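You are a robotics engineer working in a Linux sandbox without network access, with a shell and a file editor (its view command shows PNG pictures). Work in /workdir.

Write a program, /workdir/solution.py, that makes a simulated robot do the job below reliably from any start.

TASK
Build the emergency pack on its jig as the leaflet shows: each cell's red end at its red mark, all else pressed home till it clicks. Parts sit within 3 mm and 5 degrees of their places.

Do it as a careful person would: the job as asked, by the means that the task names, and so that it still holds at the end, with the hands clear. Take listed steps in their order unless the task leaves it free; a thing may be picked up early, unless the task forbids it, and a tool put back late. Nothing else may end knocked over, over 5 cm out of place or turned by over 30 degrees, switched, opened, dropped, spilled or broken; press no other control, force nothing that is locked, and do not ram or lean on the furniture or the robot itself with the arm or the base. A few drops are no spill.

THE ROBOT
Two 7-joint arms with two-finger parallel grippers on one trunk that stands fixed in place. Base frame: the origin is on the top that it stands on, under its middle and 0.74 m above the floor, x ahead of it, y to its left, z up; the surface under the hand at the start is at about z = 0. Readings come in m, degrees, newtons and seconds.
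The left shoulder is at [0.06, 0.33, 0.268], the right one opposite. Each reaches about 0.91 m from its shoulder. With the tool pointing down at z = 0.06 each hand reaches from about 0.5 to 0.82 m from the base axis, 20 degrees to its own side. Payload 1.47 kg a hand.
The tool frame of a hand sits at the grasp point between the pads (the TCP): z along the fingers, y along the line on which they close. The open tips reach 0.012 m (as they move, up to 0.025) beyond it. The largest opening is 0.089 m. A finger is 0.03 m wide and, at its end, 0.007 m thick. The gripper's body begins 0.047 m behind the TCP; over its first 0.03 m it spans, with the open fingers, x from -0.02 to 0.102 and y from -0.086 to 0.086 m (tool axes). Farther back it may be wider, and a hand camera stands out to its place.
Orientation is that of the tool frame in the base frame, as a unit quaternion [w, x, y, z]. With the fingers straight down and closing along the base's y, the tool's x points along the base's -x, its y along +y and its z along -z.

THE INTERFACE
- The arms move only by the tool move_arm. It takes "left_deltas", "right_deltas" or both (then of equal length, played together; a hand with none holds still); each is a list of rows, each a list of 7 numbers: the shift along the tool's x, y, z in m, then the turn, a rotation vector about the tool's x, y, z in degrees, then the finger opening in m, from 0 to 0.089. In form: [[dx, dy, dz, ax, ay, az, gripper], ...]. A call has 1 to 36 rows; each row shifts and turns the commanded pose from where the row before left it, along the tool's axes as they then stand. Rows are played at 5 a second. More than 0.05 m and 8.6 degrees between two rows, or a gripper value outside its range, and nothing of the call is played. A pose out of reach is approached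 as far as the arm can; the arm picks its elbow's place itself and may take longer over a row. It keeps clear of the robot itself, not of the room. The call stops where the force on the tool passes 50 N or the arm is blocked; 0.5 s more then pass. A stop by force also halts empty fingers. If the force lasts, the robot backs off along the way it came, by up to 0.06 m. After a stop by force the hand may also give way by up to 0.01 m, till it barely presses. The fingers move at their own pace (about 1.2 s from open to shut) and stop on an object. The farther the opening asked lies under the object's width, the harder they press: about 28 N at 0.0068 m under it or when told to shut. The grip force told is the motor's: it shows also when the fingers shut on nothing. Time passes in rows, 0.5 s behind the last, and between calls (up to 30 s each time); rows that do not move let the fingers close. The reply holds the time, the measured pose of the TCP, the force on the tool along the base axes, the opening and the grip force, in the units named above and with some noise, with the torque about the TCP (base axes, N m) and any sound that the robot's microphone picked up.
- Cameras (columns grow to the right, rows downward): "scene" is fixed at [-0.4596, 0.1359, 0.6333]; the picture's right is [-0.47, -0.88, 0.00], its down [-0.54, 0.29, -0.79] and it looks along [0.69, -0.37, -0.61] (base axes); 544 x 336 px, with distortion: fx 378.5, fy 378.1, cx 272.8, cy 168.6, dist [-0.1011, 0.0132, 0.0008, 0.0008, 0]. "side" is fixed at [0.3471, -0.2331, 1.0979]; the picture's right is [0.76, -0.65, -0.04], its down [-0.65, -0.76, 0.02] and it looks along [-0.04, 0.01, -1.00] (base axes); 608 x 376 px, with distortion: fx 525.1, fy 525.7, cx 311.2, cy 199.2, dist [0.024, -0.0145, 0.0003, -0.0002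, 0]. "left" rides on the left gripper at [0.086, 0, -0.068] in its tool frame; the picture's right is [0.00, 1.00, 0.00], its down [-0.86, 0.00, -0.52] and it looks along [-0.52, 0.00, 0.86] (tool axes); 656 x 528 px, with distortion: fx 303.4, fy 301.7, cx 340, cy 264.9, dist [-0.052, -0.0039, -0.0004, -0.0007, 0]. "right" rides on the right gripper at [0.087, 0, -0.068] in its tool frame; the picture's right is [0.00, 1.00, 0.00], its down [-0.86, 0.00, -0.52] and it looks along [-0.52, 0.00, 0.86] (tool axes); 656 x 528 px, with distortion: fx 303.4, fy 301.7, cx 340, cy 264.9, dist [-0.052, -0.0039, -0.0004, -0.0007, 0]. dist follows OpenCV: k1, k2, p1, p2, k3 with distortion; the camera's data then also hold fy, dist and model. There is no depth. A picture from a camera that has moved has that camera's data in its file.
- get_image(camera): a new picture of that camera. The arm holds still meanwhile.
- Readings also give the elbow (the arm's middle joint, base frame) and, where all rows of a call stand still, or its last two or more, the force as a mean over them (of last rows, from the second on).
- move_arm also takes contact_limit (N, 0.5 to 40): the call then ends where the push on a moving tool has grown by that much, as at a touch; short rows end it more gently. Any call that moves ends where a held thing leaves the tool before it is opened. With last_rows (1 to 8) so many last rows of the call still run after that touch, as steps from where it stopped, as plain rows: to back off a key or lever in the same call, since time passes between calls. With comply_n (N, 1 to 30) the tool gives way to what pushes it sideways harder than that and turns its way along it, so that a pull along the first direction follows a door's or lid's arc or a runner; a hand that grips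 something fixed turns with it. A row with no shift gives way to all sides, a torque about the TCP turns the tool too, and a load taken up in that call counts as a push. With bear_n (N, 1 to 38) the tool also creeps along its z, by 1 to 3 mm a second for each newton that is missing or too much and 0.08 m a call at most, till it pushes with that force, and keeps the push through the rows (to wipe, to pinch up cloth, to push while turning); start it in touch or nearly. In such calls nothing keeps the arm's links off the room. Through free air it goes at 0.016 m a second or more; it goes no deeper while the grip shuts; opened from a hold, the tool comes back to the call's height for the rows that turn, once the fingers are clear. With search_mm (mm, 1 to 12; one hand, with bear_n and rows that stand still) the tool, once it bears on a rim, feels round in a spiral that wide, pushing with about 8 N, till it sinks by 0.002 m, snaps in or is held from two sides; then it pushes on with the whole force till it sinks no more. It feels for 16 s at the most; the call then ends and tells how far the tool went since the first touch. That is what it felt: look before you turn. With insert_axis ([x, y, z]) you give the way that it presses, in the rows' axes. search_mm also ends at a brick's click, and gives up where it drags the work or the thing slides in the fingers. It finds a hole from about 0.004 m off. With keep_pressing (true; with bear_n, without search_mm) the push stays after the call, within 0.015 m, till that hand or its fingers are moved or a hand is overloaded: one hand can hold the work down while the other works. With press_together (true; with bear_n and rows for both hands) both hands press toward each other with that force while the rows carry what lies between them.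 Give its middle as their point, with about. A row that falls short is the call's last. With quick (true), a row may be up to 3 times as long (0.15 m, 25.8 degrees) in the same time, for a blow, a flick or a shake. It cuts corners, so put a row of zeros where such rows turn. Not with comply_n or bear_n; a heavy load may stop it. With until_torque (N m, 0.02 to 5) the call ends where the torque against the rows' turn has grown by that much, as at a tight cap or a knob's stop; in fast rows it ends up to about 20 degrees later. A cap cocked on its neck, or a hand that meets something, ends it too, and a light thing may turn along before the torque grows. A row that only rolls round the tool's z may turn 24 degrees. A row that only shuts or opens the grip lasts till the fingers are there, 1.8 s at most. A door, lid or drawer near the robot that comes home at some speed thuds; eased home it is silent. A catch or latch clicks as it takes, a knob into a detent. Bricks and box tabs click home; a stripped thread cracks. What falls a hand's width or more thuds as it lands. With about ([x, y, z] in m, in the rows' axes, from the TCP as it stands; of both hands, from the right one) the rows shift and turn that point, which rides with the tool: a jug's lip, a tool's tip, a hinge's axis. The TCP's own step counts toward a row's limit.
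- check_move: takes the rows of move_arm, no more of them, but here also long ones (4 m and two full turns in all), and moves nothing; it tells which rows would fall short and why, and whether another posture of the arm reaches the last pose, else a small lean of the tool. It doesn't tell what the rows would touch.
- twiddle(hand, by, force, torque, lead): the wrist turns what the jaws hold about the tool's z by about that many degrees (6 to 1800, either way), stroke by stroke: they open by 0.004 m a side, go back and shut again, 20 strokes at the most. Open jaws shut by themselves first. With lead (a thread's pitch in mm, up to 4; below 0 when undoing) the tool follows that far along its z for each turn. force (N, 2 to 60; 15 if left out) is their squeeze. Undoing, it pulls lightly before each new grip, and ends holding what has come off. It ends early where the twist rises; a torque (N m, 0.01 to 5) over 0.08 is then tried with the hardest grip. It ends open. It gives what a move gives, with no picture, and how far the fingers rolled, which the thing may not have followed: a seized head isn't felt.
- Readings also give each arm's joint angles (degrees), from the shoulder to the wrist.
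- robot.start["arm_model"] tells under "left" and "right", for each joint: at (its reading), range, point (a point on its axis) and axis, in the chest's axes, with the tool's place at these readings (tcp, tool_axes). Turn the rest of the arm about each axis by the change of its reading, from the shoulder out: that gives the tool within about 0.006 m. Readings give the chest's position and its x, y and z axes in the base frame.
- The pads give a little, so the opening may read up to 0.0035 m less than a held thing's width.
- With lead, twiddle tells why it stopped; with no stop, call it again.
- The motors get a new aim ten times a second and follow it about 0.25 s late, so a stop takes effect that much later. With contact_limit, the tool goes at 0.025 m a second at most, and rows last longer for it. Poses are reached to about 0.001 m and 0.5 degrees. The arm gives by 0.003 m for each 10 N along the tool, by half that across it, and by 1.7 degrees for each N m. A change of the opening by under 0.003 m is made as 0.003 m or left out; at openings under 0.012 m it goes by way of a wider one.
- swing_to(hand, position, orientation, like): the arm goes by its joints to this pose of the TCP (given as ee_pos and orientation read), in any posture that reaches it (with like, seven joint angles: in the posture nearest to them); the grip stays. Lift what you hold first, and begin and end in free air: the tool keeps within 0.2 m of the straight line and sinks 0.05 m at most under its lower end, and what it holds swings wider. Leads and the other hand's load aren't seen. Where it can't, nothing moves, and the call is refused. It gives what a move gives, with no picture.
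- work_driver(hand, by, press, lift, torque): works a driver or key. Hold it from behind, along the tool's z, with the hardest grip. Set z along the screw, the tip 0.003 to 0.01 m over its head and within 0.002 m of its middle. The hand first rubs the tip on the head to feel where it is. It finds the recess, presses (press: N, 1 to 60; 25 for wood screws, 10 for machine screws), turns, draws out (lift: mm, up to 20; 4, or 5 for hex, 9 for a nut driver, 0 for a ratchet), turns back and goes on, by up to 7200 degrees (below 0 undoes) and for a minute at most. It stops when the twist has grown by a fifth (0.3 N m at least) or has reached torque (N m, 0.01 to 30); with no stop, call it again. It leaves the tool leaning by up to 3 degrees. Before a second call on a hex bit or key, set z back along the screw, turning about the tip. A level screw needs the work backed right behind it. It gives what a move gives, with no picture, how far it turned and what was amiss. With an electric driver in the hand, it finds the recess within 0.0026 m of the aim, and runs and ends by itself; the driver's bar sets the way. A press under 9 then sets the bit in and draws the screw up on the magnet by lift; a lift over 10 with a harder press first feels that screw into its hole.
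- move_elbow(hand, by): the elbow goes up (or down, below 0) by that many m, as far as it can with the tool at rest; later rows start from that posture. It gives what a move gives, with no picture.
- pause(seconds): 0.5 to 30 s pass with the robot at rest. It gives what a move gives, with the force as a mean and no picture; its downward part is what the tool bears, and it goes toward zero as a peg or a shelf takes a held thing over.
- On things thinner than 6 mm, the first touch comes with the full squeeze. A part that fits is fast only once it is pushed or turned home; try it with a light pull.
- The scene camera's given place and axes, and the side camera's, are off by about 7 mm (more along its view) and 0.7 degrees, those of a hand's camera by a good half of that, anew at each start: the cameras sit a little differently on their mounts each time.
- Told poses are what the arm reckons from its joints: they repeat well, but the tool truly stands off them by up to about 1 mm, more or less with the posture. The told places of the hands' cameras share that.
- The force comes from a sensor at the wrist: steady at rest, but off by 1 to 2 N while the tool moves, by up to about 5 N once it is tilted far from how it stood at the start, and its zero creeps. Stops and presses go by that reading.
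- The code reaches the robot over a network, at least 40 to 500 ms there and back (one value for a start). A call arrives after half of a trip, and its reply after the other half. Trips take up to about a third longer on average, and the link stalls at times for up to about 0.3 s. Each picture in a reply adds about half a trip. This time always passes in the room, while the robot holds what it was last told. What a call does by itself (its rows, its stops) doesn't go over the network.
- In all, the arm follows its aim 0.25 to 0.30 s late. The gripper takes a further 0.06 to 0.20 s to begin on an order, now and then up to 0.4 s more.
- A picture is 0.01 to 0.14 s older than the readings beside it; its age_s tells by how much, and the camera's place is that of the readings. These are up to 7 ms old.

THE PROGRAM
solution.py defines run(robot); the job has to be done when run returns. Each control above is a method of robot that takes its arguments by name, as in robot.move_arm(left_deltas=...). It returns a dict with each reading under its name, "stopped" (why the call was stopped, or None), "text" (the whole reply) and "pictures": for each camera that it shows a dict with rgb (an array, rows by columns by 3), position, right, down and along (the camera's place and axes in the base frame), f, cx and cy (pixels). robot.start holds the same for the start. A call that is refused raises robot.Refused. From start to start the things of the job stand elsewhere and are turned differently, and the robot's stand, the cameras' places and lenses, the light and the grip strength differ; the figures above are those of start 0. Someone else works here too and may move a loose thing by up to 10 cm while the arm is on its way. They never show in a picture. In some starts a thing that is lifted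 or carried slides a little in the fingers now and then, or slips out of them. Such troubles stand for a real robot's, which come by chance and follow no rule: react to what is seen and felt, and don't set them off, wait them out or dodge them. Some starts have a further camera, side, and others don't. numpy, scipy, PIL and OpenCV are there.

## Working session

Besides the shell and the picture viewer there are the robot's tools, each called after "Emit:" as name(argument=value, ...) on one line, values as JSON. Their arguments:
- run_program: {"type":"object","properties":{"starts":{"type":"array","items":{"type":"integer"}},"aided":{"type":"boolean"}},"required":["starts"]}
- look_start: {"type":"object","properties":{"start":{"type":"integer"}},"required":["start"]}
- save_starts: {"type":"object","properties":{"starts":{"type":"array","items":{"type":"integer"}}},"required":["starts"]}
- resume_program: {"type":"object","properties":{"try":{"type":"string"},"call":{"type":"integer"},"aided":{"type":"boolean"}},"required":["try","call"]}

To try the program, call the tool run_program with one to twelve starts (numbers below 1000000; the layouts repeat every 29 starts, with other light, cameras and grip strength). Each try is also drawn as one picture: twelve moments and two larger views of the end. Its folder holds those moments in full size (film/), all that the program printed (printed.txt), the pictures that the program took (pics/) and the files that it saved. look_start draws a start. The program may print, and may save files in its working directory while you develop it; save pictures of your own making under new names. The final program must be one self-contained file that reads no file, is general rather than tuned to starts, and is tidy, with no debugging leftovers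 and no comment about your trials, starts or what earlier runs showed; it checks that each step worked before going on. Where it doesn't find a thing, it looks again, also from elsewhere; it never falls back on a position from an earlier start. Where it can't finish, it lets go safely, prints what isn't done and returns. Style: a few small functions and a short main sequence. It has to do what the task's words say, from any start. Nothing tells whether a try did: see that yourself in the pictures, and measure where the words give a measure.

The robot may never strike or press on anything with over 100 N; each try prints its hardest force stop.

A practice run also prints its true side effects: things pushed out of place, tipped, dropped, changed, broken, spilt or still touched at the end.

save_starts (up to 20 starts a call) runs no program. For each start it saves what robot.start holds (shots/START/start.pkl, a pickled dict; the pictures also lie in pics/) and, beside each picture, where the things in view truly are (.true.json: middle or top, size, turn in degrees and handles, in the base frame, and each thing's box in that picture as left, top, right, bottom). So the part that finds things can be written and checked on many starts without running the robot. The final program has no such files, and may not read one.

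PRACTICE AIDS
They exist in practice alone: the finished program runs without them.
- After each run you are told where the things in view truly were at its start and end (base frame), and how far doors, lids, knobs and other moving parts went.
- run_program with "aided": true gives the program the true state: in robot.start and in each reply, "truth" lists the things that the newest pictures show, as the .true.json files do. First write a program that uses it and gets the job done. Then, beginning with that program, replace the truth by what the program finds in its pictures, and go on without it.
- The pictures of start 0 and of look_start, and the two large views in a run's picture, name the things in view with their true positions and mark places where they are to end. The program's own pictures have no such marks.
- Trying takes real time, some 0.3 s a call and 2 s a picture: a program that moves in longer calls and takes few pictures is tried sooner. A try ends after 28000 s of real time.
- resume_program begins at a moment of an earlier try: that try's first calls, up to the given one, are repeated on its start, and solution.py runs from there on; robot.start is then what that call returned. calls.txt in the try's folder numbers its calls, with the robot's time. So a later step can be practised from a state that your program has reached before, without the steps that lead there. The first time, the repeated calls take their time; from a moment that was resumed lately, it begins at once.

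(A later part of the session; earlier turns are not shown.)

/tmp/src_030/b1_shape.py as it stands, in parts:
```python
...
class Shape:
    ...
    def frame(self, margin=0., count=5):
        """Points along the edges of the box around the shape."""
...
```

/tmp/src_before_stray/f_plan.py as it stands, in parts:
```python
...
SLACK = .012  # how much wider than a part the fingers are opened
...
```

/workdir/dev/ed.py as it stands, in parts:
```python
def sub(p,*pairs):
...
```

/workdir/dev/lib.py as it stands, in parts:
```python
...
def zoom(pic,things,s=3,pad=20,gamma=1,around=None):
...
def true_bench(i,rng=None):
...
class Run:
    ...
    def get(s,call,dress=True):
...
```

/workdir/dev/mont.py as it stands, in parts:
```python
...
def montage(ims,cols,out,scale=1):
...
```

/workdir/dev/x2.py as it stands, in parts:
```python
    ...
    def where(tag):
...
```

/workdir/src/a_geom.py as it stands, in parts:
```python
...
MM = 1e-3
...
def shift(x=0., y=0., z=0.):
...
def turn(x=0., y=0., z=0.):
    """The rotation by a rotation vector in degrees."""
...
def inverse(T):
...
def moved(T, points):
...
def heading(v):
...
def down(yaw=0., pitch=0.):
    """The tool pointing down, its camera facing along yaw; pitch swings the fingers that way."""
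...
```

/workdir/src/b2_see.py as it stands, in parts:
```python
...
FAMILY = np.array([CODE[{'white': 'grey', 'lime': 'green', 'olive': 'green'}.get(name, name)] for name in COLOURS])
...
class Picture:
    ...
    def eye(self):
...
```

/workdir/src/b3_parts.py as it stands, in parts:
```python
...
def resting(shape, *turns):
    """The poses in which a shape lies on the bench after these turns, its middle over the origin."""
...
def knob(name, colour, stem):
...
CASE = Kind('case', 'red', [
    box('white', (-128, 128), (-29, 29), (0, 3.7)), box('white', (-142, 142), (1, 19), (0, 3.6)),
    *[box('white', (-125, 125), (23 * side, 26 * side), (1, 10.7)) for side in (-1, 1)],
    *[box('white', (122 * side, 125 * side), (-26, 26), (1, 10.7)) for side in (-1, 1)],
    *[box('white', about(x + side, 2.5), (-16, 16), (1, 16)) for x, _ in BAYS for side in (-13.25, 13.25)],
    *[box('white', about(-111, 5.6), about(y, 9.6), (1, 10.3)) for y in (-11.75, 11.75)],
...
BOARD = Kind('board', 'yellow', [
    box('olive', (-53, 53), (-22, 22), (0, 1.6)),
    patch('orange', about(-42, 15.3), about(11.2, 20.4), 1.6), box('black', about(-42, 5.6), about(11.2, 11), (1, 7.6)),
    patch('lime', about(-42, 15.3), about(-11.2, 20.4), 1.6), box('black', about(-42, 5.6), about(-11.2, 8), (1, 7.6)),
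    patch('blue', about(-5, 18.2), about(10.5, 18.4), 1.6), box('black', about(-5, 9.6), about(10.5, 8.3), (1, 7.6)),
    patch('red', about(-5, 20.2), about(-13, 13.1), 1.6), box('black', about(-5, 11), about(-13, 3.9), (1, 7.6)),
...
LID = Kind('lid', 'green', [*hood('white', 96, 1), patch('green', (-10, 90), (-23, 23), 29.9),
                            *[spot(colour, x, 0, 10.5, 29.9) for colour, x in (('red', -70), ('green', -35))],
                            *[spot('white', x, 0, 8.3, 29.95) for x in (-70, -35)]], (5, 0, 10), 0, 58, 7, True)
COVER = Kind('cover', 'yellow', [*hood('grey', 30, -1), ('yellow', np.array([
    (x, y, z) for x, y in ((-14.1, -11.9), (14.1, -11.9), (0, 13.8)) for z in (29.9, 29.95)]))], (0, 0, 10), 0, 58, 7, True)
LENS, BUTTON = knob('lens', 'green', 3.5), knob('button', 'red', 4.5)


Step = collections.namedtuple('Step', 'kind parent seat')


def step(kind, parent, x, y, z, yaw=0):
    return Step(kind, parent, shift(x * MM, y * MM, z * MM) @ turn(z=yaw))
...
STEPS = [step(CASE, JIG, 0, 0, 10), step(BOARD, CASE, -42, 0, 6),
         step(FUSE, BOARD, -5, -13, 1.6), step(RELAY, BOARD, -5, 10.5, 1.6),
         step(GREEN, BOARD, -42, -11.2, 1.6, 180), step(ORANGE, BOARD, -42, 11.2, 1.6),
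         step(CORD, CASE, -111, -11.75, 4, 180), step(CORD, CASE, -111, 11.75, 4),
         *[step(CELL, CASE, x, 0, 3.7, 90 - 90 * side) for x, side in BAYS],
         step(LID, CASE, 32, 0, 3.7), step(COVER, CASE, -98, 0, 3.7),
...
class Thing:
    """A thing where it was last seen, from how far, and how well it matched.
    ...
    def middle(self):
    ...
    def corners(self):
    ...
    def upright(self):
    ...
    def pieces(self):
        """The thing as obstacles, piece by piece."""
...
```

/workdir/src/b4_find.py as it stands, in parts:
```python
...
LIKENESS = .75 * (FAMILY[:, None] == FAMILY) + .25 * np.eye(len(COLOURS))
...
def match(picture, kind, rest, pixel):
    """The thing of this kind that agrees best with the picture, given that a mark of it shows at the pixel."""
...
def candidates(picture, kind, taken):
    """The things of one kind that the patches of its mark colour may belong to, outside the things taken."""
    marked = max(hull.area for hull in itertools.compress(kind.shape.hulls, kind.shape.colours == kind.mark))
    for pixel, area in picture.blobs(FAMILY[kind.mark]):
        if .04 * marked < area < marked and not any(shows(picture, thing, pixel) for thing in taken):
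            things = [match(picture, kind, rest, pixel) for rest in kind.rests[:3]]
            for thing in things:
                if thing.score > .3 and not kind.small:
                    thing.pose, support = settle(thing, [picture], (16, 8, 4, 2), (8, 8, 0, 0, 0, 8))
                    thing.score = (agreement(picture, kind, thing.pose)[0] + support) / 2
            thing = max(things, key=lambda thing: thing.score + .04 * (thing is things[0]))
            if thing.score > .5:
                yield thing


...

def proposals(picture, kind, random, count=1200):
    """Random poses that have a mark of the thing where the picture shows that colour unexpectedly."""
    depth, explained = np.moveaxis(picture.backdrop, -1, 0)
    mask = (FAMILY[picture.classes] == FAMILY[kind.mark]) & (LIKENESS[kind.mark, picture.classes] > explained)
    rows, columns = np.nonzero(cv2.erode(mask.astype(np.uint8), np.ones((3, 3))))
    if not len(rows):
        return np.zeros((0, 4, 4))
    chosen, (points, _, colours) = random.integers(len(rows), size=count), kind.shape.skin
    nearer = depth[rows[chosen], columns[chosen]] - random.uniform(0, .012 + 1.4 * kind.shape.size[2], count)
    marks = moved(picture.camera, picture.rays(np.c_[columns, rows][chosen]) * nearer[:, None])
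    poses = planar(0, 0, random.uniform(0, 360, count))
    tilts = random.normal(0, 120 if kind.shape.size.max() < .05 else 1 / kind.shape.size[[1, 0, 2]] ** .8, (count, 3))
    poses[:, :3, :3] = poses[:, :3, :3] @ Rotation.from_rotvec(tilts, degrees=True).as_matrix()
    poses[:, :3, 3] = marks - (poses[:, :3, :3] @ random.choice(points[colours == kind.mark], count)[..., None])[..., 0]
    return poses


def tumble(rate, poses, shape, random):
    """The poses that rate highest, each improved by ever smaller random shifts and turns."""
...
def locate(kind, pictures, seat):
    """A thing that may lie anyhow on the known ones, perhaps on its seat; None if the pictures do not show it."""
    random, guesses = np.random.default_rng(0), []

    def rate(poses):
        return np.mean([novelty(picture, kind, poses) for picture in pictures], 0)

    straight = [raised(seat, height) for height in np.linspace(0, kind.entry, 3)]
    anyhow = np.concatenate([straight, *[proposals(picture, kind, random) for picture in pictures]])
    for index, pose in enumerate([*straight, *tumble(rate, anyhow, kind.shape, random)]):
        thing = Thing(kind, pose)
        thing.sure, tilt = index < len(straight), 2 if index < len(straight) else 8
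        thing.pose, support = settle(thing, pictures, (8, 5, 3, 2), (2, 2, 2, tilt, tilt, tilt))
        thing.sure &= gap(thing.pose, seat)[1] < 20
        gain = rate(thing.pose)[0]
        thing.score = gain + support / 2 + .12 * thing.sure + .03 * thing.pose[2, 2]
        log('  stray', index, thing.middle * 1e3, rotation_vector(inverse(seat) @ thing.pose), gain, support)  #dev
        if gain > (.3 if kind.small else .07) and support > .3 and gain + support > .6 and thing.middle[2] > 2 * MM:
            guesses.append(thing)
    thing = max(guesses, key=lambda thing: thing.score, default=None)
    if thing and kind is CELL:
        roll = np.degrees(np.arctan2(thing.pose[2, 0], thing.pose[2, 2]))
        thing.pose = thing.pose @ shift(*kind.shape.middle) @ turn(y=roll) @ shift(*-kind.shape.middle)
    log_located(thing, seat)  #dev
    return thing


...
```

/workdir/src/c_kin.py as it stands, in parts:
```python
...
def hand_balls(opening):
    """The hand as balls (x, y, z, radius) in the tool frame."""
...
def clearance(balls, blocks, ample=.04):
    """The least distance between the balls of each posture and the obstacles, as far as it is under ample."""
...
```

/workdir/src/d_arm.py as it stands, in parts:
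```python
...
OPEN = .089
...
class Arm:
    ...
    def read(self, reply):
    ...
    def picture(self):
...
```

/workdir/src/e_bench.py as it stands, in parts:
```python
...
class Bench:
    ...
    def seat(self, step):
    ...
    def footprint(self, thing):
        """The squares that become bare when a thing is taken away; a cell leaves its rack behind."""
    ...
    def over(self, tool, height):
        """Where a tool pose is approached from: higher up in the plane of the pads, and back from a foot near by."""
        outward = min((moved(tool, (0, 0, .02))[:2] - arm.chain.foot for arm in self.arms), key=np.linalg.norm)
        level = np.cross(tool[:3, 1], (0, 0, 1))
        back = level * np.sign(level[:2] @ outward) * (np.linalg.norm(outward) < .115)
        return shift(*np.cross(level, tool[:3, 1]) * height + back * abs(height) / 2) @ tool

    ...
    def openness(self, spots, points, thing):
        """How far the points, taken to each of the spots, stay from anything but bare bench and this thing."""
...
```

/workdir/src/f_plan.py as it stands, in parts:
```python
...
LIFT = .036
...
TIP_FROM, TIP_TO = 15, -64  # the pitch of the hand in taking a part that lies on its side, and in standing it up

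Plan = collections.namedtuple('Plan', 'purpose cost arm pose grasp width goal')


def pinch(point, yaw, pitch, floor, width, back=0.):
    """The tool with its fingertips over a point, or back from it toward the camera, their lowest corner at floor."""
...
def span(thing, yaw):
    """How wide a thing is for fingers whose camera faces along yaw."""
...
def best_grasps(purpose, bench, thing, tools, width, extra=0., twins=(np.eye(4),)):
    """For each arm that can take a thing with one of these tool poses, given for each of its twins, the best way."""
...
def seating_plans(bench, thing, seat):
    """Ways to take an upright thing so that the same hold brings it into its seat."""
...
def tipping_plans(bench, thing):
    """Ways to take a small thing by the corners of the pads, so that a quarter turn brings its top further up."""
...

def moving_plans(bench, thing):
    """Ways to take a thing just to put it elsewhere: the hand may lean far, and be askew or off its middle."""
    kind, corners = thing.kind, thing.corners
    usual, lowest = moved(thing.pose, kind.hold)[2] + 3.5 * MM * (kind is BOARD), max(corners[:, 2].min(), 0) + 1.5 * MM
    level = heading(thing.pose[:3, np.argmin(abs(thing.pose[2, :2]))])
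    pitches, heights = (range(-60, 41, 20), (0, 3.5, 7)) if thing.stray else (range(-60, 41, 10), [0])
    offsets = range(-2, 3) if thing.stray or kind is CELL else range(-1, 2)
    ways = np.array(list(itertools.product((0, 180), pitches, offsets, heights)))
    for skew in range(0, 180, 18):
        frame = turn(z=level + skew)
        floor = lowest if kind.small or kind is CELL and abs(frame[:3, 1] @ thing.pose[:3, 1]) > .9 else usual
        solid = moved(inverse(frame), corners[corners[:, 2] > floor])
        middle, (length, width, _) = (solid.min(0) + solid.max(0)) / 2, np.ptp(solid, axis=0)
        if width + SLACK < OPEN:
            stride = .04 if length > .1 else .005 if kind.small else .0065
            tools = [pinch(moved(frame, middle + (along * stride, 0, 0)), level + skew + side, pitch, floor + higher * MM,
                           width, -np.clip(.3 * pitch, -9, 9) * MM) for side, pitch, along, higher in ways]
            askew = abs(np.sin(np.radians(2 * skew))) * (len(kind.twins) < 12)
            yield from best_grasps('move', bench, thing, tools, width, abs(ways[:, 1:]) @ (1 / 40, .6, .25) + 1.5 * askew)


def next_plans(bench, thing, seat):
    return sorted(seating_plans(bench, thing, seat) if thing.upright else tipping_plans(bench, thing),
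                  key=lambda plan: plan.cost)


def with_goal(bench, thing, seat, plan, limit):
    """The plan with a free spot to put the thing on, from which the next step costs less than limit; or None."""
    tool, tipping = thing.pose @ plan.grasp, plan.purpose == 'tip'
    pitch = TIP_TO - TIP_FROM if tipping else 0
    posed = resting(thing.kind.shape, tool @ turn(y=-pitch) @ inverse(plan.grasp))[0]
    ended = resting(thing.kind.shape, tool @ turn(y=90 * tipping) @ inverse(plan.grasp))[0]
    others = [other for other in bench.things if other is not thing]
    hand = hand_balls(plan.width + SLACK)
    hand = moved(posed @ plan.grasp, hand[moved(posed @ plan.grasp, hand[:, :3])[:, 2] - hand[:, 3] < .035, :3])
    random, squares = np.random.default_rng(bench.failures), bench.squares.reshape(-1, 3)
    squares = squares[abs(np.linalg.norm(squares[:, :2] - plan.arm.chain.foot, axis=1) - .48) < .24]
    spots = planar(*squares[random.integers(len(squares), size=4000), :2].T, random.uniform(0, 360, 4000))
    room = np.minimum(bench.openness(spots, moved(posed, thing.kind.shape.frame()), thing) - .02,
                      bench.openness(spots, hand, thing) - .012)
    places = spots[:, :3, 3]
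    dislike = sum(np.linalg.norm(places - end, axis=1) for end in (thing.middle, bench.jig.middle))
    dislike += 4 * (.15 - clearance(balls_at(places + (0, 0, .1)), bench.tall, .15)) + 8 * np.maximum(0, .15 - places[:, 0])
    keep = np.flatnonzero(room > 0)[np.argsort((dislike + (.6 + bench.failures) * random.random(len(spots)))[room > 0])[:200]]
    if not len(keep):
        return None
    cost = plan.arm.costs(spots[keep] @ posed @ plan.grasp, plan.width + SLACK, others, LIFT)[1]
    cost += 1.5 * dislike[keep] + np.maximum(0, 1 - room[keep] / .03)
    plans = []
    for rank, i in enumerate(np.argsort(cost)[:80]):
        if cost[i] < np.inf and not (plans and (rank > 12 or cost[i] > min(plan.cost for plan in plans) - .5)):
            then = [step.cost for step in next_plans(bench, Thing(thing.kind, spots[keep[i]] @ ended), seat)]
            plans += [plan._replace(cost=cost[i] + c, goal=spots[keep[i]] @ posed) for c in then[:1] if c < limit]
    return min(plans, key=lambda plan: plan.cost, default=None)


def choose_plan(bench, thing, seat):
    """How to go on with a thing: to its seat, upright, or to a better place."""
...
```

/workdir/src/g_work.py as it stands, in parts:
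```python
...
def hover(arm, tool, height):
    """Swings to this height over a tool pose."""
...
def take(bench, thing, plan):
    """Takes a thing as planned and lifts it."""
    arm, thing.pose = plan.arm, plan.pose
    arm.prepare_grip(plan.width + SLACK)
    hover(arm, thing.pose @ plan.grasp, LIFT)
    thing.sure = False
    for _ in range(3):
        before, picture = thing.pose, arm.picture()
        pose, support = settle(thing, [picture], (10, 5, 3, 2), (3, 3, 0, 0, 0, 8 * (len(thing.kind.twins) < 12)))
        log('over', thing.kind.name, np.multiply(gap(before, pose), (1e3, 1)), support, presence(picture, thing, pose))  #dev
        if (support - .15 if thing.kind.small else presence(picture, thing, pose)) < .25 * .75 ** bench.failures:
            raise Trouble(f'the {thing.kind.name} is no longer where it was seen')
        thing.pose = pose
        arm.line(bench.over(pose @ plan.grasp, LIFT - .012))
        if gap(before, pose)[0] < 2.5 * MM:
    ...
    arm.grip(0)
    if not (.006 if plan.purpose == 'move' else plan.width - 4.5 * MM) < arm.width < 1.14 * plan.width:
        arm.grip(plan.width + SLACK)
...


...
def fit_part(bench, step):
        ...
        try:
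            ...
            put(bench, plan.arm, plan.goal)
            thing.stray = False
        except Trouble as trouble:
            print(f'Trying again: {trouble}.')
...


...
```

View /workdir/view/a.png

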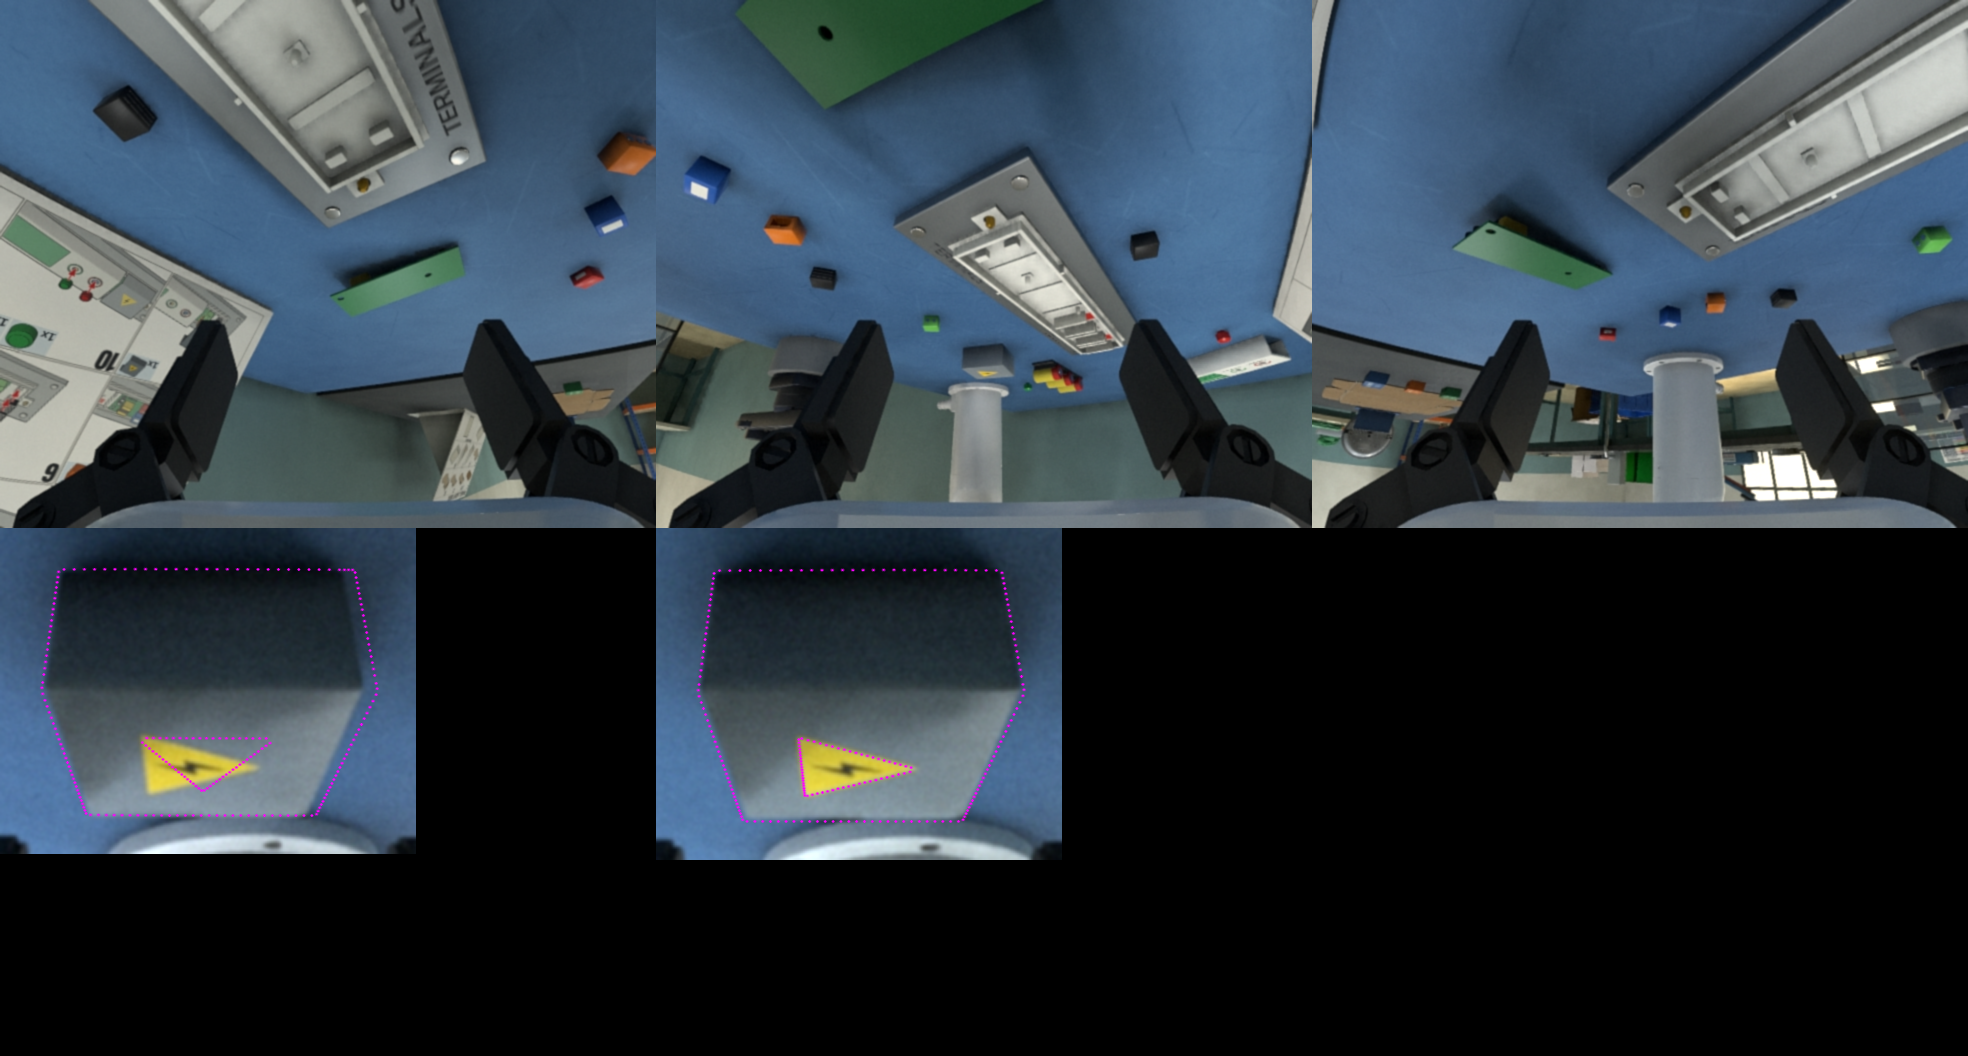

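```bash
cd /workdir; cat src/b1_shape.py; sed -n 1,85p src/a_geom.py | grep -v '^$'; grep -a "FAILURE.*slipped" runs/*/log.txt | grep -a "case\|board\|lid\|cover" | sed 's/FAILURE//; s/slipped.*//; s/log.txt//' | tr '\n' ';'
```

```text
# ---------------------------------------------------------------- shapes

COLOURS = {'bench': (66, 97, 130), 'white': (205, 207, 203), 'grey': (118, 124, 126), 'black': (42, 43, 44),
           'red': (180, 58, 55), 'orange': (204, 118, 50), 'yellow': (200, 178, 62), 'green': (54, 139, 75),
           'lime': (105, 181, 88), 'olive': (55, 97, 64), 'blue': (40, 80, 170), 'wall': (78, 108, 106),
           'metal': (125, 135, 145), 'hidden': (1, 1, 1)}
CODE = {name: code for code, name in enumerate(COLOURS)}


def box(colour, x, y, z, bevel=0.):
    """A box between these limits, its edges bevelled."""
    corners = np.array(list(itertools.product(x, y, z)), float)
    inward = -bevel * np.sign(corners - corners.mean(0))
    return colour, np.concatenate([corners + inward * (1 - axis) for axis in np.eye(3)])


def drum(colour, x, y, *profile):
    """A round piece about an upright axis, from its (radius, height) pairs."""
    angles = np.arange(24) * np.pi / 12
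    return colour, np.array([(x + r * np.cos(a), y + r * np.sin(a), z) for r, z in profile for a in angles])


def patch(colour, x, y, z):
    return box(colour, x, y, (z, z + .05))


def spot(colour, x, y, radius, z):
    return drum(colour, x, y, (radius, z), (radius, z + .05))


def about(middle, size):
    return middle - size / 2, middle + size / 2


def crosses(eye, rays, low, high):
    """Which rays pass through the box between two corners."""
    with np.errstate(divide='ignore', invalid='ignore'):
        a, b = (low - eye) / rays, (high - eye) / rays
    return np.maximum(np.minimum(a, b).max(-1), 0) < np.maximum(a, b).min(-1)


class Shape:
    """A thing made of coloured convex pieces."""

    def __init__(self, *pieces):
        self.hulls = [ConvexHull(vertices * MM) for _, vertices in pieces]
        self.planes = [np.unique(hull.equations.round(7), axis=0) for hull in self.hulls]
        self.colours = np.array([CODE[colour] for colour, _ in pieces])
        self.corners = np.concatenate([hull.points for hull in self.hulls])
        self.low, self.high = self.corners.min(0), self.corners.max(0)
        self.middle, self.size = (self.low + self.high) / 2, self.high - self.low

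    def hit(self, pose, rays):
        """The depth and the piece that rays from the origin meet first; the shape is at pose."""
        eye, rays = inverse(pose)[:3, 3], rays @ pose[:3, :3]
        depth, piece = np.full(len(rays), np.inf), np.full(len(rays), -1)
        near = np.flatnonzero(crosses(eye, rays, self.low, self.high))
        with np.errstate(divide='ignore', invalid='ignore'):
            for index, planes in enumerate(self.planes if len(near) else []):
                slope = planes[:, :3] @ rays[near].T
                t = -(planes[:, :3] @ eye + planes[:, 3])[:, None] / slope
                enter, leave = np.where(slope < 0, t, 0).max(0), np.where(slope >= 0, t, np.inf).min(0)
                first = (enter < leave) & (enter > 0) & (enter < depth[near])
                depth[near[first]], piece[near[first]] = enter[first], index
        return depth, piece

    def edges(self):
        """Samples along all edges: their piece, place and direction, and the two faces that meet there."""
        samples = []
        for owner, hull in enumerate(self.hulls):
            for a, (corners, neighbours) in enumerate(zip(hull.simplices, hull.neighbors)):
                for k, b in enumerate(neighbours):
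                    if a < b and hull.equations[a, :3] @ hull.equations[b, :3] < .9999:
                        p, q = hull.points[np.delete(corners, k)]
                        length = np.linalg.norm(q - p)
                        count = int(min(length / MM + .6, 14 + length / MM / 4))
                        samples += [(owner, *(p + (q - p) * (n + .5) / count), *(q - p) / length,
                                     *hull.equations[[a, b]].ravel()) for n in range(count)]
        samples = np.array(samples)
        return samples[:, 0].astype(int), samples[:, 1:4], samples[:, 4:7], samples[:, 7:].reshape(-1, 2, 4)

    def skin(self):
        """Samples of the surface: their place, their outward direction times their area, and their colour."""
        scatter = self.middle + self.size * np.random.default_rng(0).uniform(-.48, .48, (1500, 3))
        samples = []
        for way in np.r_[np.eye(3), -np.eye(3)]:
            eye = self.middle + 20 * way
            depth, piece = self.hit(shift(*-eye), scatter - eye)
            for colour in np.unique(self.colours[piece[piece >= 0]]):
                found = np.flatnonzero((piece >= 0) & (self.colours[piece] == colour))
                area = len(found) / len(found[:20]) / abs(way @ self.size)
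                samples += [(*(eye + depth[i] * (scatter[i] - eye)), *way * area, colour) for i in found[:20]]
        samples = np.array(samples)
        return samples[:, :3], samples[:, 3:6], samples[:, 6].astype(int)

    def frame(self, margin=0., count=5):
        """Points along the edges of the box around the shape."""
        grid = np.array(list(itertools.product(np.linspace(-1, 1, count), repeat=3)))
        return self.middle + grid[(abs(grid) == 1).sum(1) > 1] * (self.size / 2 + margin)


"""Builds the emergency pack on its jig, in the order of the leaflet.
Every part is found and measured with the hand cameras against a model of its shape. A part that lies
on its side or out of good reach is first stood up or moved to a free spot. It is then taken from
above, lined up with its seat in one picture, pressed till it clicks and looked at once more.
Poses are 4 x 4 matrices in the base frame, in metres; the shapes of the parts are in millimetres.
"""
import collections
import contextlib
import copy
import functools
import itertools
import cv2
import numpy as np
from scipy.spatial import ConvexHull
from scipy.spatial.transform import Rotation
MM = 1e-3
class Failure(Exception):
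    """The job cannot go on."""
class Trouble(Failure):
    """A step did not work out, but may be tried again."""
# ---------------------------------------------------------------- poses
def shift(x=0., y=0., z=0.):
    T = np.eye(4)
    T[:3, 3] = x, y, z
    return T
def turn(x=0., y=0., z=0.):
    """The rotation by a rotation vector in degrees."""
    T = np.eye(4)
    T[:3, :3] = cv2.Rodrigues(np.radians([x, y, z]))[0]
    return T
def inverse(T):
    return np.linalg.inv(T)
def moved(T, points):
    return np.asarray(points) @ T[:3, :3].T + T[:3, 3]
def rotation_vector(T):
    return Rotation.from_matrix(T[:3, :3]).as_rotvec(degrees=True)
def gap(A, B):
    """How far two poses are apart: metres and degrees."""
    D = inverse(A) @ B
    return np.linalg.norm(D[:3, 3]), np.linalg.norm(rotation_vector(D))
def heading(v):
    return np.degrees(np.arctan2(v[1], v[0]))
def down(yaw=0., pitch=0.):
    """The tool pointing down, its camera facing along yaw; pitch swings the fingers that way."""
    return turn(z=yaw) @ turn(y=180 - pitch)
def raised(T, height):
    return shift(z=height) @ T
def spun(T, point, x=0., y=0., yaw=0.):
    """A pose turned about the upright through a point, and shifted along the bench."""
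    return shift(point[0] + x, point[1] + y) @ turn(z=yaw) @ shift(-point[0], -point[1]) @ T
def nudge(x):
    """A small change of pose: millimetres and degrees."""
    return shift(*np.multiply(x[:3], MM)) @ turn(*x[3:6])
runs/024_start2/:[84]  2 the case ;runs/024_start2/:[100]  3 the case ;runs/024_start9/:[97]  1 the board ;runs/030_start7/:[74]  1 the board ;runs/041_start172/:[611]  2 the lid ;runs/045_start183/:[95]  1 the board ;runs/045_start190/:[109]  1 the board ;
```

```bash
cd /workdir; cat dev/build.py; sed -n '/def log_state/,$p' dev/hooks.py
```

```text
"""build.py [final] [resume=RUN:CALL] [stop=N] [extra=file]"""
import sys,glob,pickle,zlib,base64,re
opts=dict((a.split('=')+[''])[:2] for a in sys.argv[1:])
s=''.join(open(f).read() for f in sorted(glob.glob('/workdir/src/*.py'))).rstrip()+'\n'
if 'final' in opts:
    s=''.join(l for l in s.splitlines(True) if not l.rstrip().endswith('#dev'))
else:
    if 'extra' in opts: s+='\n\n'+open(opts['extra']).read()
    s+=open('/workdir/dev/hooks.py').read()
    if 'resume' in opts:
        r,c=opts['resume'].split(':'); D=pickle.load(open(glob.glob(f'/workdir/runs/{r}*/dev.pkl')[0],'rb'))
        c=int(c)
        if c not in D['states']:
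            g=D['states'][max(k for k in D['states'] if k<=c)] if any(k<=c for k in D['states']) else D['start']
            D['states'][c]=dict([p for p in D['pics'] if p['call']==c][0],seen=g['seen'],bare=g['bare'])
        s+=f"\nDEV['resume'] = {base64.b64encode(zlib.compress(pickle.dumps((int(c),D['states'][int(c)]))))!r}\n"
    if 'maxfail' in opts: s+=f"DEV['maxfail'] = {opts['maxfail']}\n"
    if 'top' in opts: s+=f"DEV['top'] = {opts['top'].split(',')}\n"
    if 'drop' in opts: s+=f"DEV['drop'] = {opts['drop']!r}\n"
    if 'stop' in opts: s+=f"DEV['stop'] = {opts['stop']}\n"
compile(s,'solution.py','exec')
open('/workdir/solution.py','w').write(s); print(len(s.splitlines()),'lines')
def log_state(bench):
    DEV['states'][DEV['calls']] = dump(bench)
    log('STATE', len(bench.seated), STEPS[len(bench.seated)][0].name, 't', DEV['t'], 'cpu', time.process_time())
    if len(bench.seated) >= DEV['stop']:
        raise SystemExit


class Counted:
    def __init__(self, robot):
        self.robot = robot

    def __getattr__(self, name):
        f = getattr(self.robot, name)
        if name in ('start', 'Refused'):
            return f

        def call(**k):
            reply = f(**k)
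            DEV['calls'] += 1
            DEV['t'] = reply.get('time_s', DEV['t'])
            DEV['truth'] = reply.get('truth') or DEV['truth']
            return reply
        return call


_run, _prepare, _arm_init = run, prepare, Arm.__init__


def _init(self, robot, name, bench):
    self.chain_data = robot.start['arm_model'][name], np.array(robot.start['chest position'])
    _arm_init(self, robot, name, bench)


Arm.__init__ = _init


_Bench = Bench


def prepare(bench):
    if not DEV['resume']:
        _prepare(bench)


def Bench(robot):
    if DEV['resume']:
        DEV['calls'], s = pickle.loads(zlib.decompress(base64.b64decode(DEV['resume'])))
        DEV['start'] = s
        return restore(robot, s)
    return _Bench(robot)


def run(robot):
    try:
        _run(Counted(robot))
    except SystemExit:
        pass
    except Exception:
        print(traceback.format_exc()); log(traceback.format_exc())
    log('END t', DEV['t'], 'cpu', time.process_time()); print('calls', DEV['calls'], 't', DEV['t'], 'cpu', round(time.process_time()))
    pickle.dump(DEV, open('dev.pkl', 'wb'))


_sits_well = sits_well


def sits_well(bench, picture, thing, parent):
    ok = _sits_well(bench, picture, thing, parent)
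    log_truth(bench, thing)
    if thing.kind.name in DEV.get('top', []):
        DEV['top'].remove(thing.kind.name)
        return False
    return ok


_line_up = line_up


def line_up(bench, arm, step):
    n = len(bench.seated)
    mode = DEV.get('drop', '').ljust(15, '-')[n]
    if mode != '-' and n not in DEV.setdefault('dropped', []):
        DEV['dropped'].append(n)
        rng = np.random.default_rng(n + int(abs(bench.jig.pose[0, 3]) * 1e4))
        tool = bench.seat(step) @ inverse(arm.held)
        top = max(t.corners[:, 2].max() for t in (bench.jig, *bench.seated))
        height = top + .012 - bench.seat(step)[2, 3]
        hover(arm, tool, height)
        if mode == 'a':
            arm.line(raised(tool, rng.uniform(step.kind.entry + .002, height)), .004)
        else:
            d = bench.jig.pose[:3, :3] @ (rng.uniform(-.04, .04), rng.uniform(-.035, .035), 0)
            arm.line(spun(raised(tool, height + rng.uniform(0, .012)), tool[:3, 3], d[0], d[1], rng.uniform(-25, 25)))
        load, arm.load = arm.load, None
        arm.grip(min(OPEN, arm.width + .02))
        log('DROP', mode, step.kind.name)
        load.pose, load.stray = arm.pose @ arm.held, True
        load.pose[2, 3] = .01
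        bench.loose.append(load)
        raise Trouble('dropped for practice')
    return _line_up(bench, arm, step)
```

```bash
cd /workdir; cp -r src /tmp/src_before_turn; ./r <<'E'
from ed import *
sub('b3_parts.py',('''LENS, BUTTON = knob('lens', 'green', 3.5), knob('button', 'red', 4.5)

''','''LENS, BUTTON = knob('lens', 'green', 3.5), knob('button', 'red', 4.5)

# How the large parts may come to lie after a fall.
UPSETS = {CASE: [turn(x=180)], BOARD: [turn(x=180) @ turn(y=10), turn(x=125), turn(x=-125)],
          LID: [turn(x=angle) for angle in (90, 180, 270)],
          COVER: [turn(x=angle) for angle in (90, 180, 270)] + [turn(y=90), turn(y=-90)]}
'''))
sub('b4_find.py',('''            things = [match(picture, kind, rest, pixel) for rest in kind.rests[:3]]
            for thing in things:
''','''            things = [match(picture, kind, rest, pixel) for rest in kind.rests[:3]]
            if kind is COVER:  # it is all but square, so only the edges of its sign tell which way it lies
                things = [Thing(kind, things[0].pose @ turn(z=yaw), things[0].distance, things[0].score)
                          for yaw in (0, 90, 180, 270)]
            for thing in things:
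'''),
('''thing.score + .04 * (thing is things[0]))''','''thing.score + .04 * (thing is things[0] and kind is not COVER))'''),
('''def proposals(picture, kind, random, count=1200):
    """Random poses that have a mark of the thing where the picture shows that colour unexpectedly."""
    depth, explained = np.moveaxis(picture.backdrop, -1, 0)
    mask = (FAMILY[picture.classes] == FAMILY[kind.mark]) & (LIKENESS[kind.mark, picture.classes] > explained)
''','''def proposals(picture, kind, colour, attitude, random, count=1200):
    """Random poses about an attitude that have a colour of the thing where the picture shows it unexpectedly."""
    depth, explained = np.moveaxis(picture.backdrop, -1, 0)
    mask = (FAMILY[picture.classes] == FAMILY[colour]) & (LIKENESS[colour, picture.classes] > explained)
'''),
('''Rotation.from_rotvec(tilts, degrees=True).as_matrix()
''','''Rotation.from_rotvec(tilts, degrees=True).as_matrix() @ attitude[:3, :3]
'''),
('points[colours == kind.mark], count)','points[colours == colour], count)'),
('''    anyhow = np.concatenate([straight, *[proposals(picture, kind, random) for picture in pictures]])
    for index, pose in enumerate([*straight, *tumble(rate, anyhow, kind.shape, random)]):
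''','''    poses = list(straight)
    for colour, attitude in [(kind.mark, turn()), *[(kind.shape.colours[0], upset) for upset in UPSETS.get(kind, [])]]:
        anyhow = [proposals(picture, kind, colour, attitude, random) for picture in pictures]
        poses.extend(tumble(rate, np.concatenate([straight, *anyhow]), kind.shape, random))
    for index, pose in enumerate(poses):
'''))
E
./r <<'E'
from lib import *
R=Run(45,190)
pics=[]
for c in [c for c in R.calls if 110<c<117]:
    B,arm,pic=R.get(c); pic.scene+=[t for t in B.loose if t.score>.7]; pics.append(pic)
t0=time.time(); t=locate(BOARD,pics,B.seat(STEPS[1])); print(time.time()-t0)
print(t.pose)
montage([zoom(p,[t],2) for p in pics],3,'/workdir/view/a.png')
E
```

```text
  stray 0 [345.37  25.45  25.25] [-0.22  0.01 -0.5 ] -1.16 0.04
  stray 1 [347.87  25.56  28.13] [ 1.05 -0.92 -0.36] -1.2 0.03
  stray 2 [350.18  26.65  33.19] [-0.37 -0.93 -2.18] -1.22 0.01
  stray 3 [381.48 231.8    4.49] [-7.34  7.54 82.41] 0.28 0.08
  stray 4 [381.44 232.43   9.16] [-5.84  1.68 84.35] 0.25 0.09
  stray 5 [389.8  229.97  -1.66] [-16.18  22.83  76.55] 0.27 0.03
  stray 6 [418.32 249.66  -1.05] [-38.2  -6.2 -30.9] 0.25 0.04
  stray 7 [423.92 252.21   0.56] [-29.39   0.53 -39.17] 0.25 0.04
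  stray 8 [423.36 248.58   3.06] [-28.02  -4.57 -35.12] 0.25 0.03
  stray 9 [381.22 230.05   5.02] [-113.64  129.74   10.17] 0.36 0.54
  stray 10 [381.43 230.07   5.04] [-130.14 -114.14  -10.76] 0.37 0.69
  stray 11 [381.32 230.05   5.04] [-130.12 -113.97  -10.86] 0.36 0.68
  stray 12 [377.19 244.89  -0.26] [-107.   -109.15   50.55] 0.38 0.09
  stray 13 [381.33 230.05   5.03] [-130.11 -113.98  -10.85] 0.36 0.68
  stray 14 [381.35 230.04   5.05] [-130.14 -113.99  -10.86] 0.36 0.68
  stray 15 [381.24 230.05   5.03] [-113.62  129.75   10.13] 0.36 0.54
  stray 16 [381.23 230.06   5.02] [-113.65  129.75   10.19] 0.36 0.54
  stray 17 [381.44 230.1    5.04] [-130.13 -114.24  -10.79] 0.37 0.67
  stray 18 [381.21 230.05   5.02] [-113.63  129.74   10.19] 0.36 0.54
  stray 19 [381.5  233.93   3.99] [-115.24  126.56    5.15] 0.35 0.43
  stray 20 [381.27 230.05   5.03] [-113.66  129.76   10.16] 0.36 0.54
  stray 21 [381.3  230.04   5.02] [-113.7   129.82   10.11] 0.37 0.55
  stray 22 [381.35 230.04   5.06] [-130.15 -114.    -10.88] 0.36 0.68
  stray 23 [381.36 230.04   5.06] [-130.17 -114.02  -10.9 ] 0.36 0.68
  stray 24 [381.51 230.43   4.9 ] [-130.04 -114.76  -10.71] 0.37 0.65
  stray 25 [381.38 230.04   5.06] [-130.15 -114.    -10.84] 0.36 0.68
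  stray 26 [381.34 230.05   5.04] [-130.12 -113.98  -10.83] 0.36 0.68
6.460339784622192
[[ 0.98247388 -0.0810559   0.16785418  0.37984771]
 [-0.08063632 -0.99669996 -0.00932554  0.23015695]
 [ 0.16805615 -0.00437305 -0.98576772  0.01430921]
 [ 0.          0.          0.          1.        ]]
```

View /workdir/view/a.png

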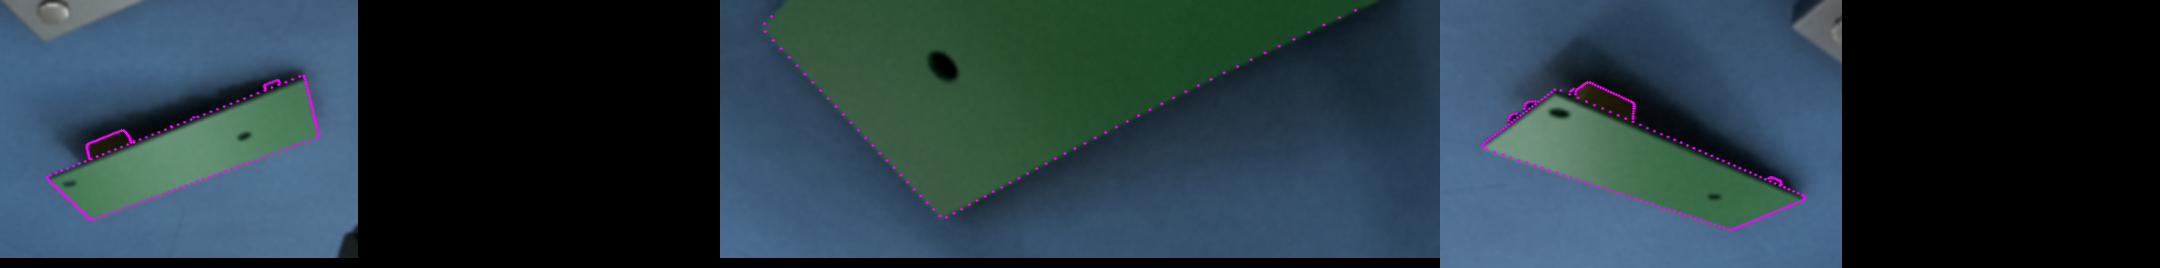

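```bash
cd /workdir; ./r <<'E'
from ed import *
sub('b4_find.py',('''        poses.extend(tumble(rate, np.concatenate([straight, *anyhow]), kind.shape, random))
''','''        poses.extend(tumble(rate, np.concatenate([straight, *anyhow]), kind.shape, random)[:6 if colour == kind.mark else 3])
'''),
('''        if gain > (.3 if kind.small else .07) and support > .3 and gain + support > .6 and thing.middle[2] > 2 * MM:
''','''        support -= .15 * (kind in UPSETS and not thing.upright)
        if gain > (.3 if kind.small else .07) and support > .3 and gain + support > .6 and thing.middle[2] > 2 * MM:
'''))
sub('f_plan.py',('''def moving_plans(''','''def righted(thing, grasp, width):
    """The most nearly upright pose in which a held thing touches the bench while the hand stays clear of it."""
    hand, held = hand_balls(width + SLACK), inverse(grasp)
    lowest = (LEANS[:, 2, :3] @ hand[:, :3].T - hand[:, 3]).min(1)
    free = (LEANS[:, 2, :3] @ moved(held, thing.kind.shape.corners).T).min(1) < lowest - 4 * MM
    return resting(thing.kind.shape, LEANS[np.argmax((LEANS @ held)[:, 2, 2] + 2 * free)] @ held)[0]


def turning_plans(bench, thing):
    """Ways to take a large thing that lies upset, so that it can be let go leaning toward upright."""
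    level = heading(thing.pose[:3, np.argmin(abs(thing.pose[2, :2]))])
    floor = max(0, thing.corners[:, 2].min(), thing.corners[:, 2].max() - .03) + 2 * MM
    for yaw in (level, level + 90):
        width, length = span(thing, yaw), span(thing, yaw + 90)
        if width + SLACK < OPEN:
            ways = np.array(list(itertools.product((0, 180), range(-60, 41, 20), (.016, .024, .032), (0, .014))))
            tools = np.array([pinch(thing.middle, yaw + side, pitch, floor + higher * (pitch == 0), width,
                                    np.sign(pitch) * (length / 2 - inset)) for side, pitch, inset, higher in ways])
            grasps, body = inverse(thing.pose) @ tools, np.array([ball for ball in hand_balls(width) if ball[3] > .009])
            room = clearance(np.array([np.c_[moved(tool, body[:, :3]), body[:, 3]] for tool in tools]), thing.pieces())
            tilt = np.where(room > 3 * MM, np.arccos([.999 * righted(thing, grasp, width)[2, 2] for grasp in grasps]), 9)
            cost = np.where(tilt < 1.3, 7 * (tilt - tilt.min()) + tilt - 30 * ways[:, 2], np.inf)
            yield from best_grasps('turn', bench, thing, tools, width, cost)


def moving_plans('''),
('''    return sorted(seating_plans(bench, thing, seat) if thing.upright else tipping_plans(bench, thing),
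                  key=lambda plan: plan.cost)
''','''    righting = turning_plans if thing.kind in UPSETS else tipping_plans
    return sorted(seating_plans(bench, thing, seat) if thing.upright else righting(bench, thing), key=lambda plan: plan.cost)


def outcome(thing, plan):
    """The pose near the origin in which a thing is set down by a plan, and the pose in which it comes to rest."""
    tool, shape = thing.pose @ plan.grasp, thing.kind.shape
    if plan.purpose != 'turn':
        pitches = (TIP_FROM - TIP_TO, 90) if plan.purpose == 'tip' else (0, 0)
        return resting(shape, *[tool @ turn(y=pitch) @ inverse(plan.grasp) for pitch in pitches])
    posed = righted(thing, plan.grasp, plan.width)
    edge, axis = min(moved(posed, shape.corners), key=lambda corner: corner[2]), np.cross(posed[:3, 2], (0, 0, 1))
    fall = turn(*axis / (np.linalg.norm(axis) + 1e-9) * heading((posed[2, 2], np.linalg.norm(axis))))
    return posed, shift(*edge) @ fall @ shift(*-edge) @ posed
'''),
('''    tool, tipping = thing.pose @ plan.grasp, plan.purpose == 'tip'
    pitch = TIP_TO - TIP_FROM if tipping else 0
    posed = resting(thing.kind.shape, tool @ turn(y=-pitch) @ inverse(plan.grasp))[0]
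    ended = resting(thing.kind.shape, tool @ turn(y=90 * tipping) @ inverse(plan.grasp))[0]
''','''    posed, ended = outcome(thing, plan)
    outline = np.concatenate([moved(pose, thing.kind.shape.frame()) for pose in (posed, ended)])
'''),
('''    room = np.minimum(bench.openness(spots, moved(posed, thing.kind.shape.frame()), thing) - .02,
                      bench.openness(spots, hand, thing) - .012)
''','''    room = np.minimum(bench.openness(spots, outline, thing) - .02, bench.openness(spots, hand, thing) - .012)
'''),
('''
Plan = coll''','''LEANS = np.array([down() @ turn(*axis * angle) for axis in np.eye(3)[:2] for angle in range(-80, 81, 4)])

Plan = coll'''))
s=open('/workdir/src/f_plan.py').read().replace('outline','extent'); open('/workdir/src/f_plan.py','w').write(s)
sub('e_bench.py',('''        level = np.cross(tool[:3, 1], (0, 0, 1))
''','''        level = np.cross(tool[:3, 1], (0, 0, 1)) / np.linalg.norm(tool[:2, 1])
'''))
sub('g_work.py',("(.006 if plan.purpose == 'move' else","(.006 if plan.purpose in ('move', 'turn') else"),
("            thing.stray = False\n","            thing.stray = plan.purpose == 'turn'\n"))
E
cat > dev/turntest.py <<'E'
from lib import *
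import lib; lib.log=lambda *a:None
for i in map(int,sys.argv[1:]):
  for n,kind in ((0,CASE),(1,BOARD),(11,LID),(12,COVER)):
    for u,rest in enumerate(resting(kind.shape,*UPSETS[kind])):
        B=true_bench(i); rng=np.random.default_rng(i+u)
        for st in STEPS[:n]:
            t=next(t for t in B.loose if t.kind is st.kind); B.loose.remove(t); B.bare|=B.footprint(t); B.seated.append(Thing(st.kind,B.seat(st)))
        t=next(t for t in B.loose if t.kind is kind); B.bare|=B.footprint(t)
        t.pose=shift(*t.middle[:2])@turn(z=heading(t.pose[:,0]))@rest; t.stray=True; t0=time.time()
        try:
            p=choose_plan(B,t,B.seat(STEPS[n])); tool=p.pose@p.grasp; a=p.arm
            msg=f'{p.purpose} {a.name} cost {p.cost:.1f} w {p.width:.3f} take {np.degrees(np.arcsin(tool[2,0])):.0f} tilt {np.degrees(np.arccos(.9999*p.goal[2,2])):.0f} put {np.degrees(np.arcsin((p.goal@p.grasp)[2,:2])).round()} z {(p.goal@p.grasp)[2,3]:.3f} grasp {p.grasp[:3,3].round(3)}'
            a.opening=p.width+SLACK; hover(a,tool,LIFT); a.load,a.held,a.holding=t,inverse(p.grasp),(0,-1); B.loose.remove(t); hover(a,p.goal@p.grasp,LIFT)
        except Trouble as e: msg='TROUBLE '+str(e)
        print(i,kind.name,u,msg,f'{time.time()-t0:.0f}s',flush=True)
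E
OMP_NUM_THREADS=1 timeout 550 python3 dev/turntest.py 16 > /tmp/t1 & OMP_NUM_THREADS=1 timeout 550 python3 dev/turntest.py 9 >/tmp/t2; wait; cat /tmp/t1 /tmp/t2
```

```text
16 case 0 move left cost 3.6 w 0.058 take -0 tilt 179 put [-0.  0.] z 0.032 grasp [ 0.     0.    -0.016] 1s
16 board 0 turn left cost 2.1 w 0.044 take -40 tilt 50 put [80. -0.] z 0.066 grasp [ 0.039  0.    -0.007] 1s
16 board 1 turn right cost 2.0 w 0.033 take 60 tilt 49 put [-0. 68.] z 0.056 grasp [-0.042  0.016 -0.002] 1s
16 board 2 turn right cost 1.4 w 0.033 take 60 tilt 49 put [ -0. -68.] z 0.056 grasp [-0.042 -0.016 -0.002] 1s
16 lid 0 turn right cost 1.9 w 0.030 take -40 tilt 18 put [-0. 72.] z 0.063 grasp [0.08  0.029 0.015] 2s
16 lid 1 turn right cost 1.7 w 0.058 take 60 tilt 40 put [-80.   0.] z 0.124 grasp [ 0.091 -0.     0.005] 4s
16 lid 2 turn right cost 1.9 w 0.030 take -40 tilt 18 put [ -0. -72.] z 0.063 grasp [ 0.08  -0.029  0.015] 1s
16 cover 0 turn left cost 1.6 w 0.060 take -40 tilt 2 put [48.  0.] z 0.029 grasp [0.    0.026 0.027] 1s
16 cover 1 turn right cost 2.4 w 0.058 take -40 tilt 60 put [80.  0.] z 0.051 grasp [-0.028  0.     0.002] 2s
16 cover 2 turn right cost 1.4 w 0.030 take -40 tilt 26 put [-0. 64.] z 0.047 grasp [-0.022 -0.029  0.015] 1s
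16 cover 3 turn left cost 1.5 w 0.030 take -40 tilt 26 put [ -0. -64.] z 0.048 grasp [-0.03  -0.021  0.015] 2s
16 cover 4 turn right cost 1.8 w 0.058 take -40 tilt 2 put [48. -0.] z 0.030 grasp [ 0.028 -0.     0.028] 1sTraceback (most recent call last):
  File "/workdir/dev/turntest.py", line 12, in <module>
    p=choose_plan(B,t,B.seat(STEPS[n])); tool=p.pose@p.grasp; a=p.arm
  File "/workdir/src/f_plan.py", line 159, in choose_plan
    plan = plan if plan.purpose == 'seat' else with_goal(bench, thing, seat, plan, limit)
                                               ~~~~~~~~~^^^^^^^^^^^^^^^^^^^^^^^^^^^^^^^^^
  File "/workdir/src/f_plan.py", line 131, in with_goal
    room = np.minimum(bench.openness(spots, extent, thing) - .02, bench.openness(spots, hand, thing) - .012)
                                                                  ~~~~~~~~~~~~~~^^^^^^^^^^^^^^^^^^^^
  File "/workdir/src/e_bench.py", line 269, in openness
    return sample(distance, (places + BENCH) / SQUARE + .5).min(1)
           ~~~~~~^^^^^^^^^^^^^^^^^^^^^^^^^^^^^^^^^^^^^^^^^^
  File "/workdir/src/b2_see.py", line 129, in sample
    return cv2.remap(image, pixels[..., 0], pixels[..., 1], cv2.INTER_LINEAR, borderMode=cv2.BORDER_REPLICATE)
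           ~~~~~~~~~^^^^^^^^^^^^^^^^^^^^^^^^^^^^^^^^^^^^^^^^^^^^^^^^^^^^^^^^^^^^^^^^^^^^^^^^^^^^^^^^^^^^^^^^^^
cv2.error: OpenCV(4.12.0) /io/opencv/modules/imgproc/src/imgwarp.cpp:1703: error: (-215:Assertion failed) !_map1.empty() in function 'remap'
```

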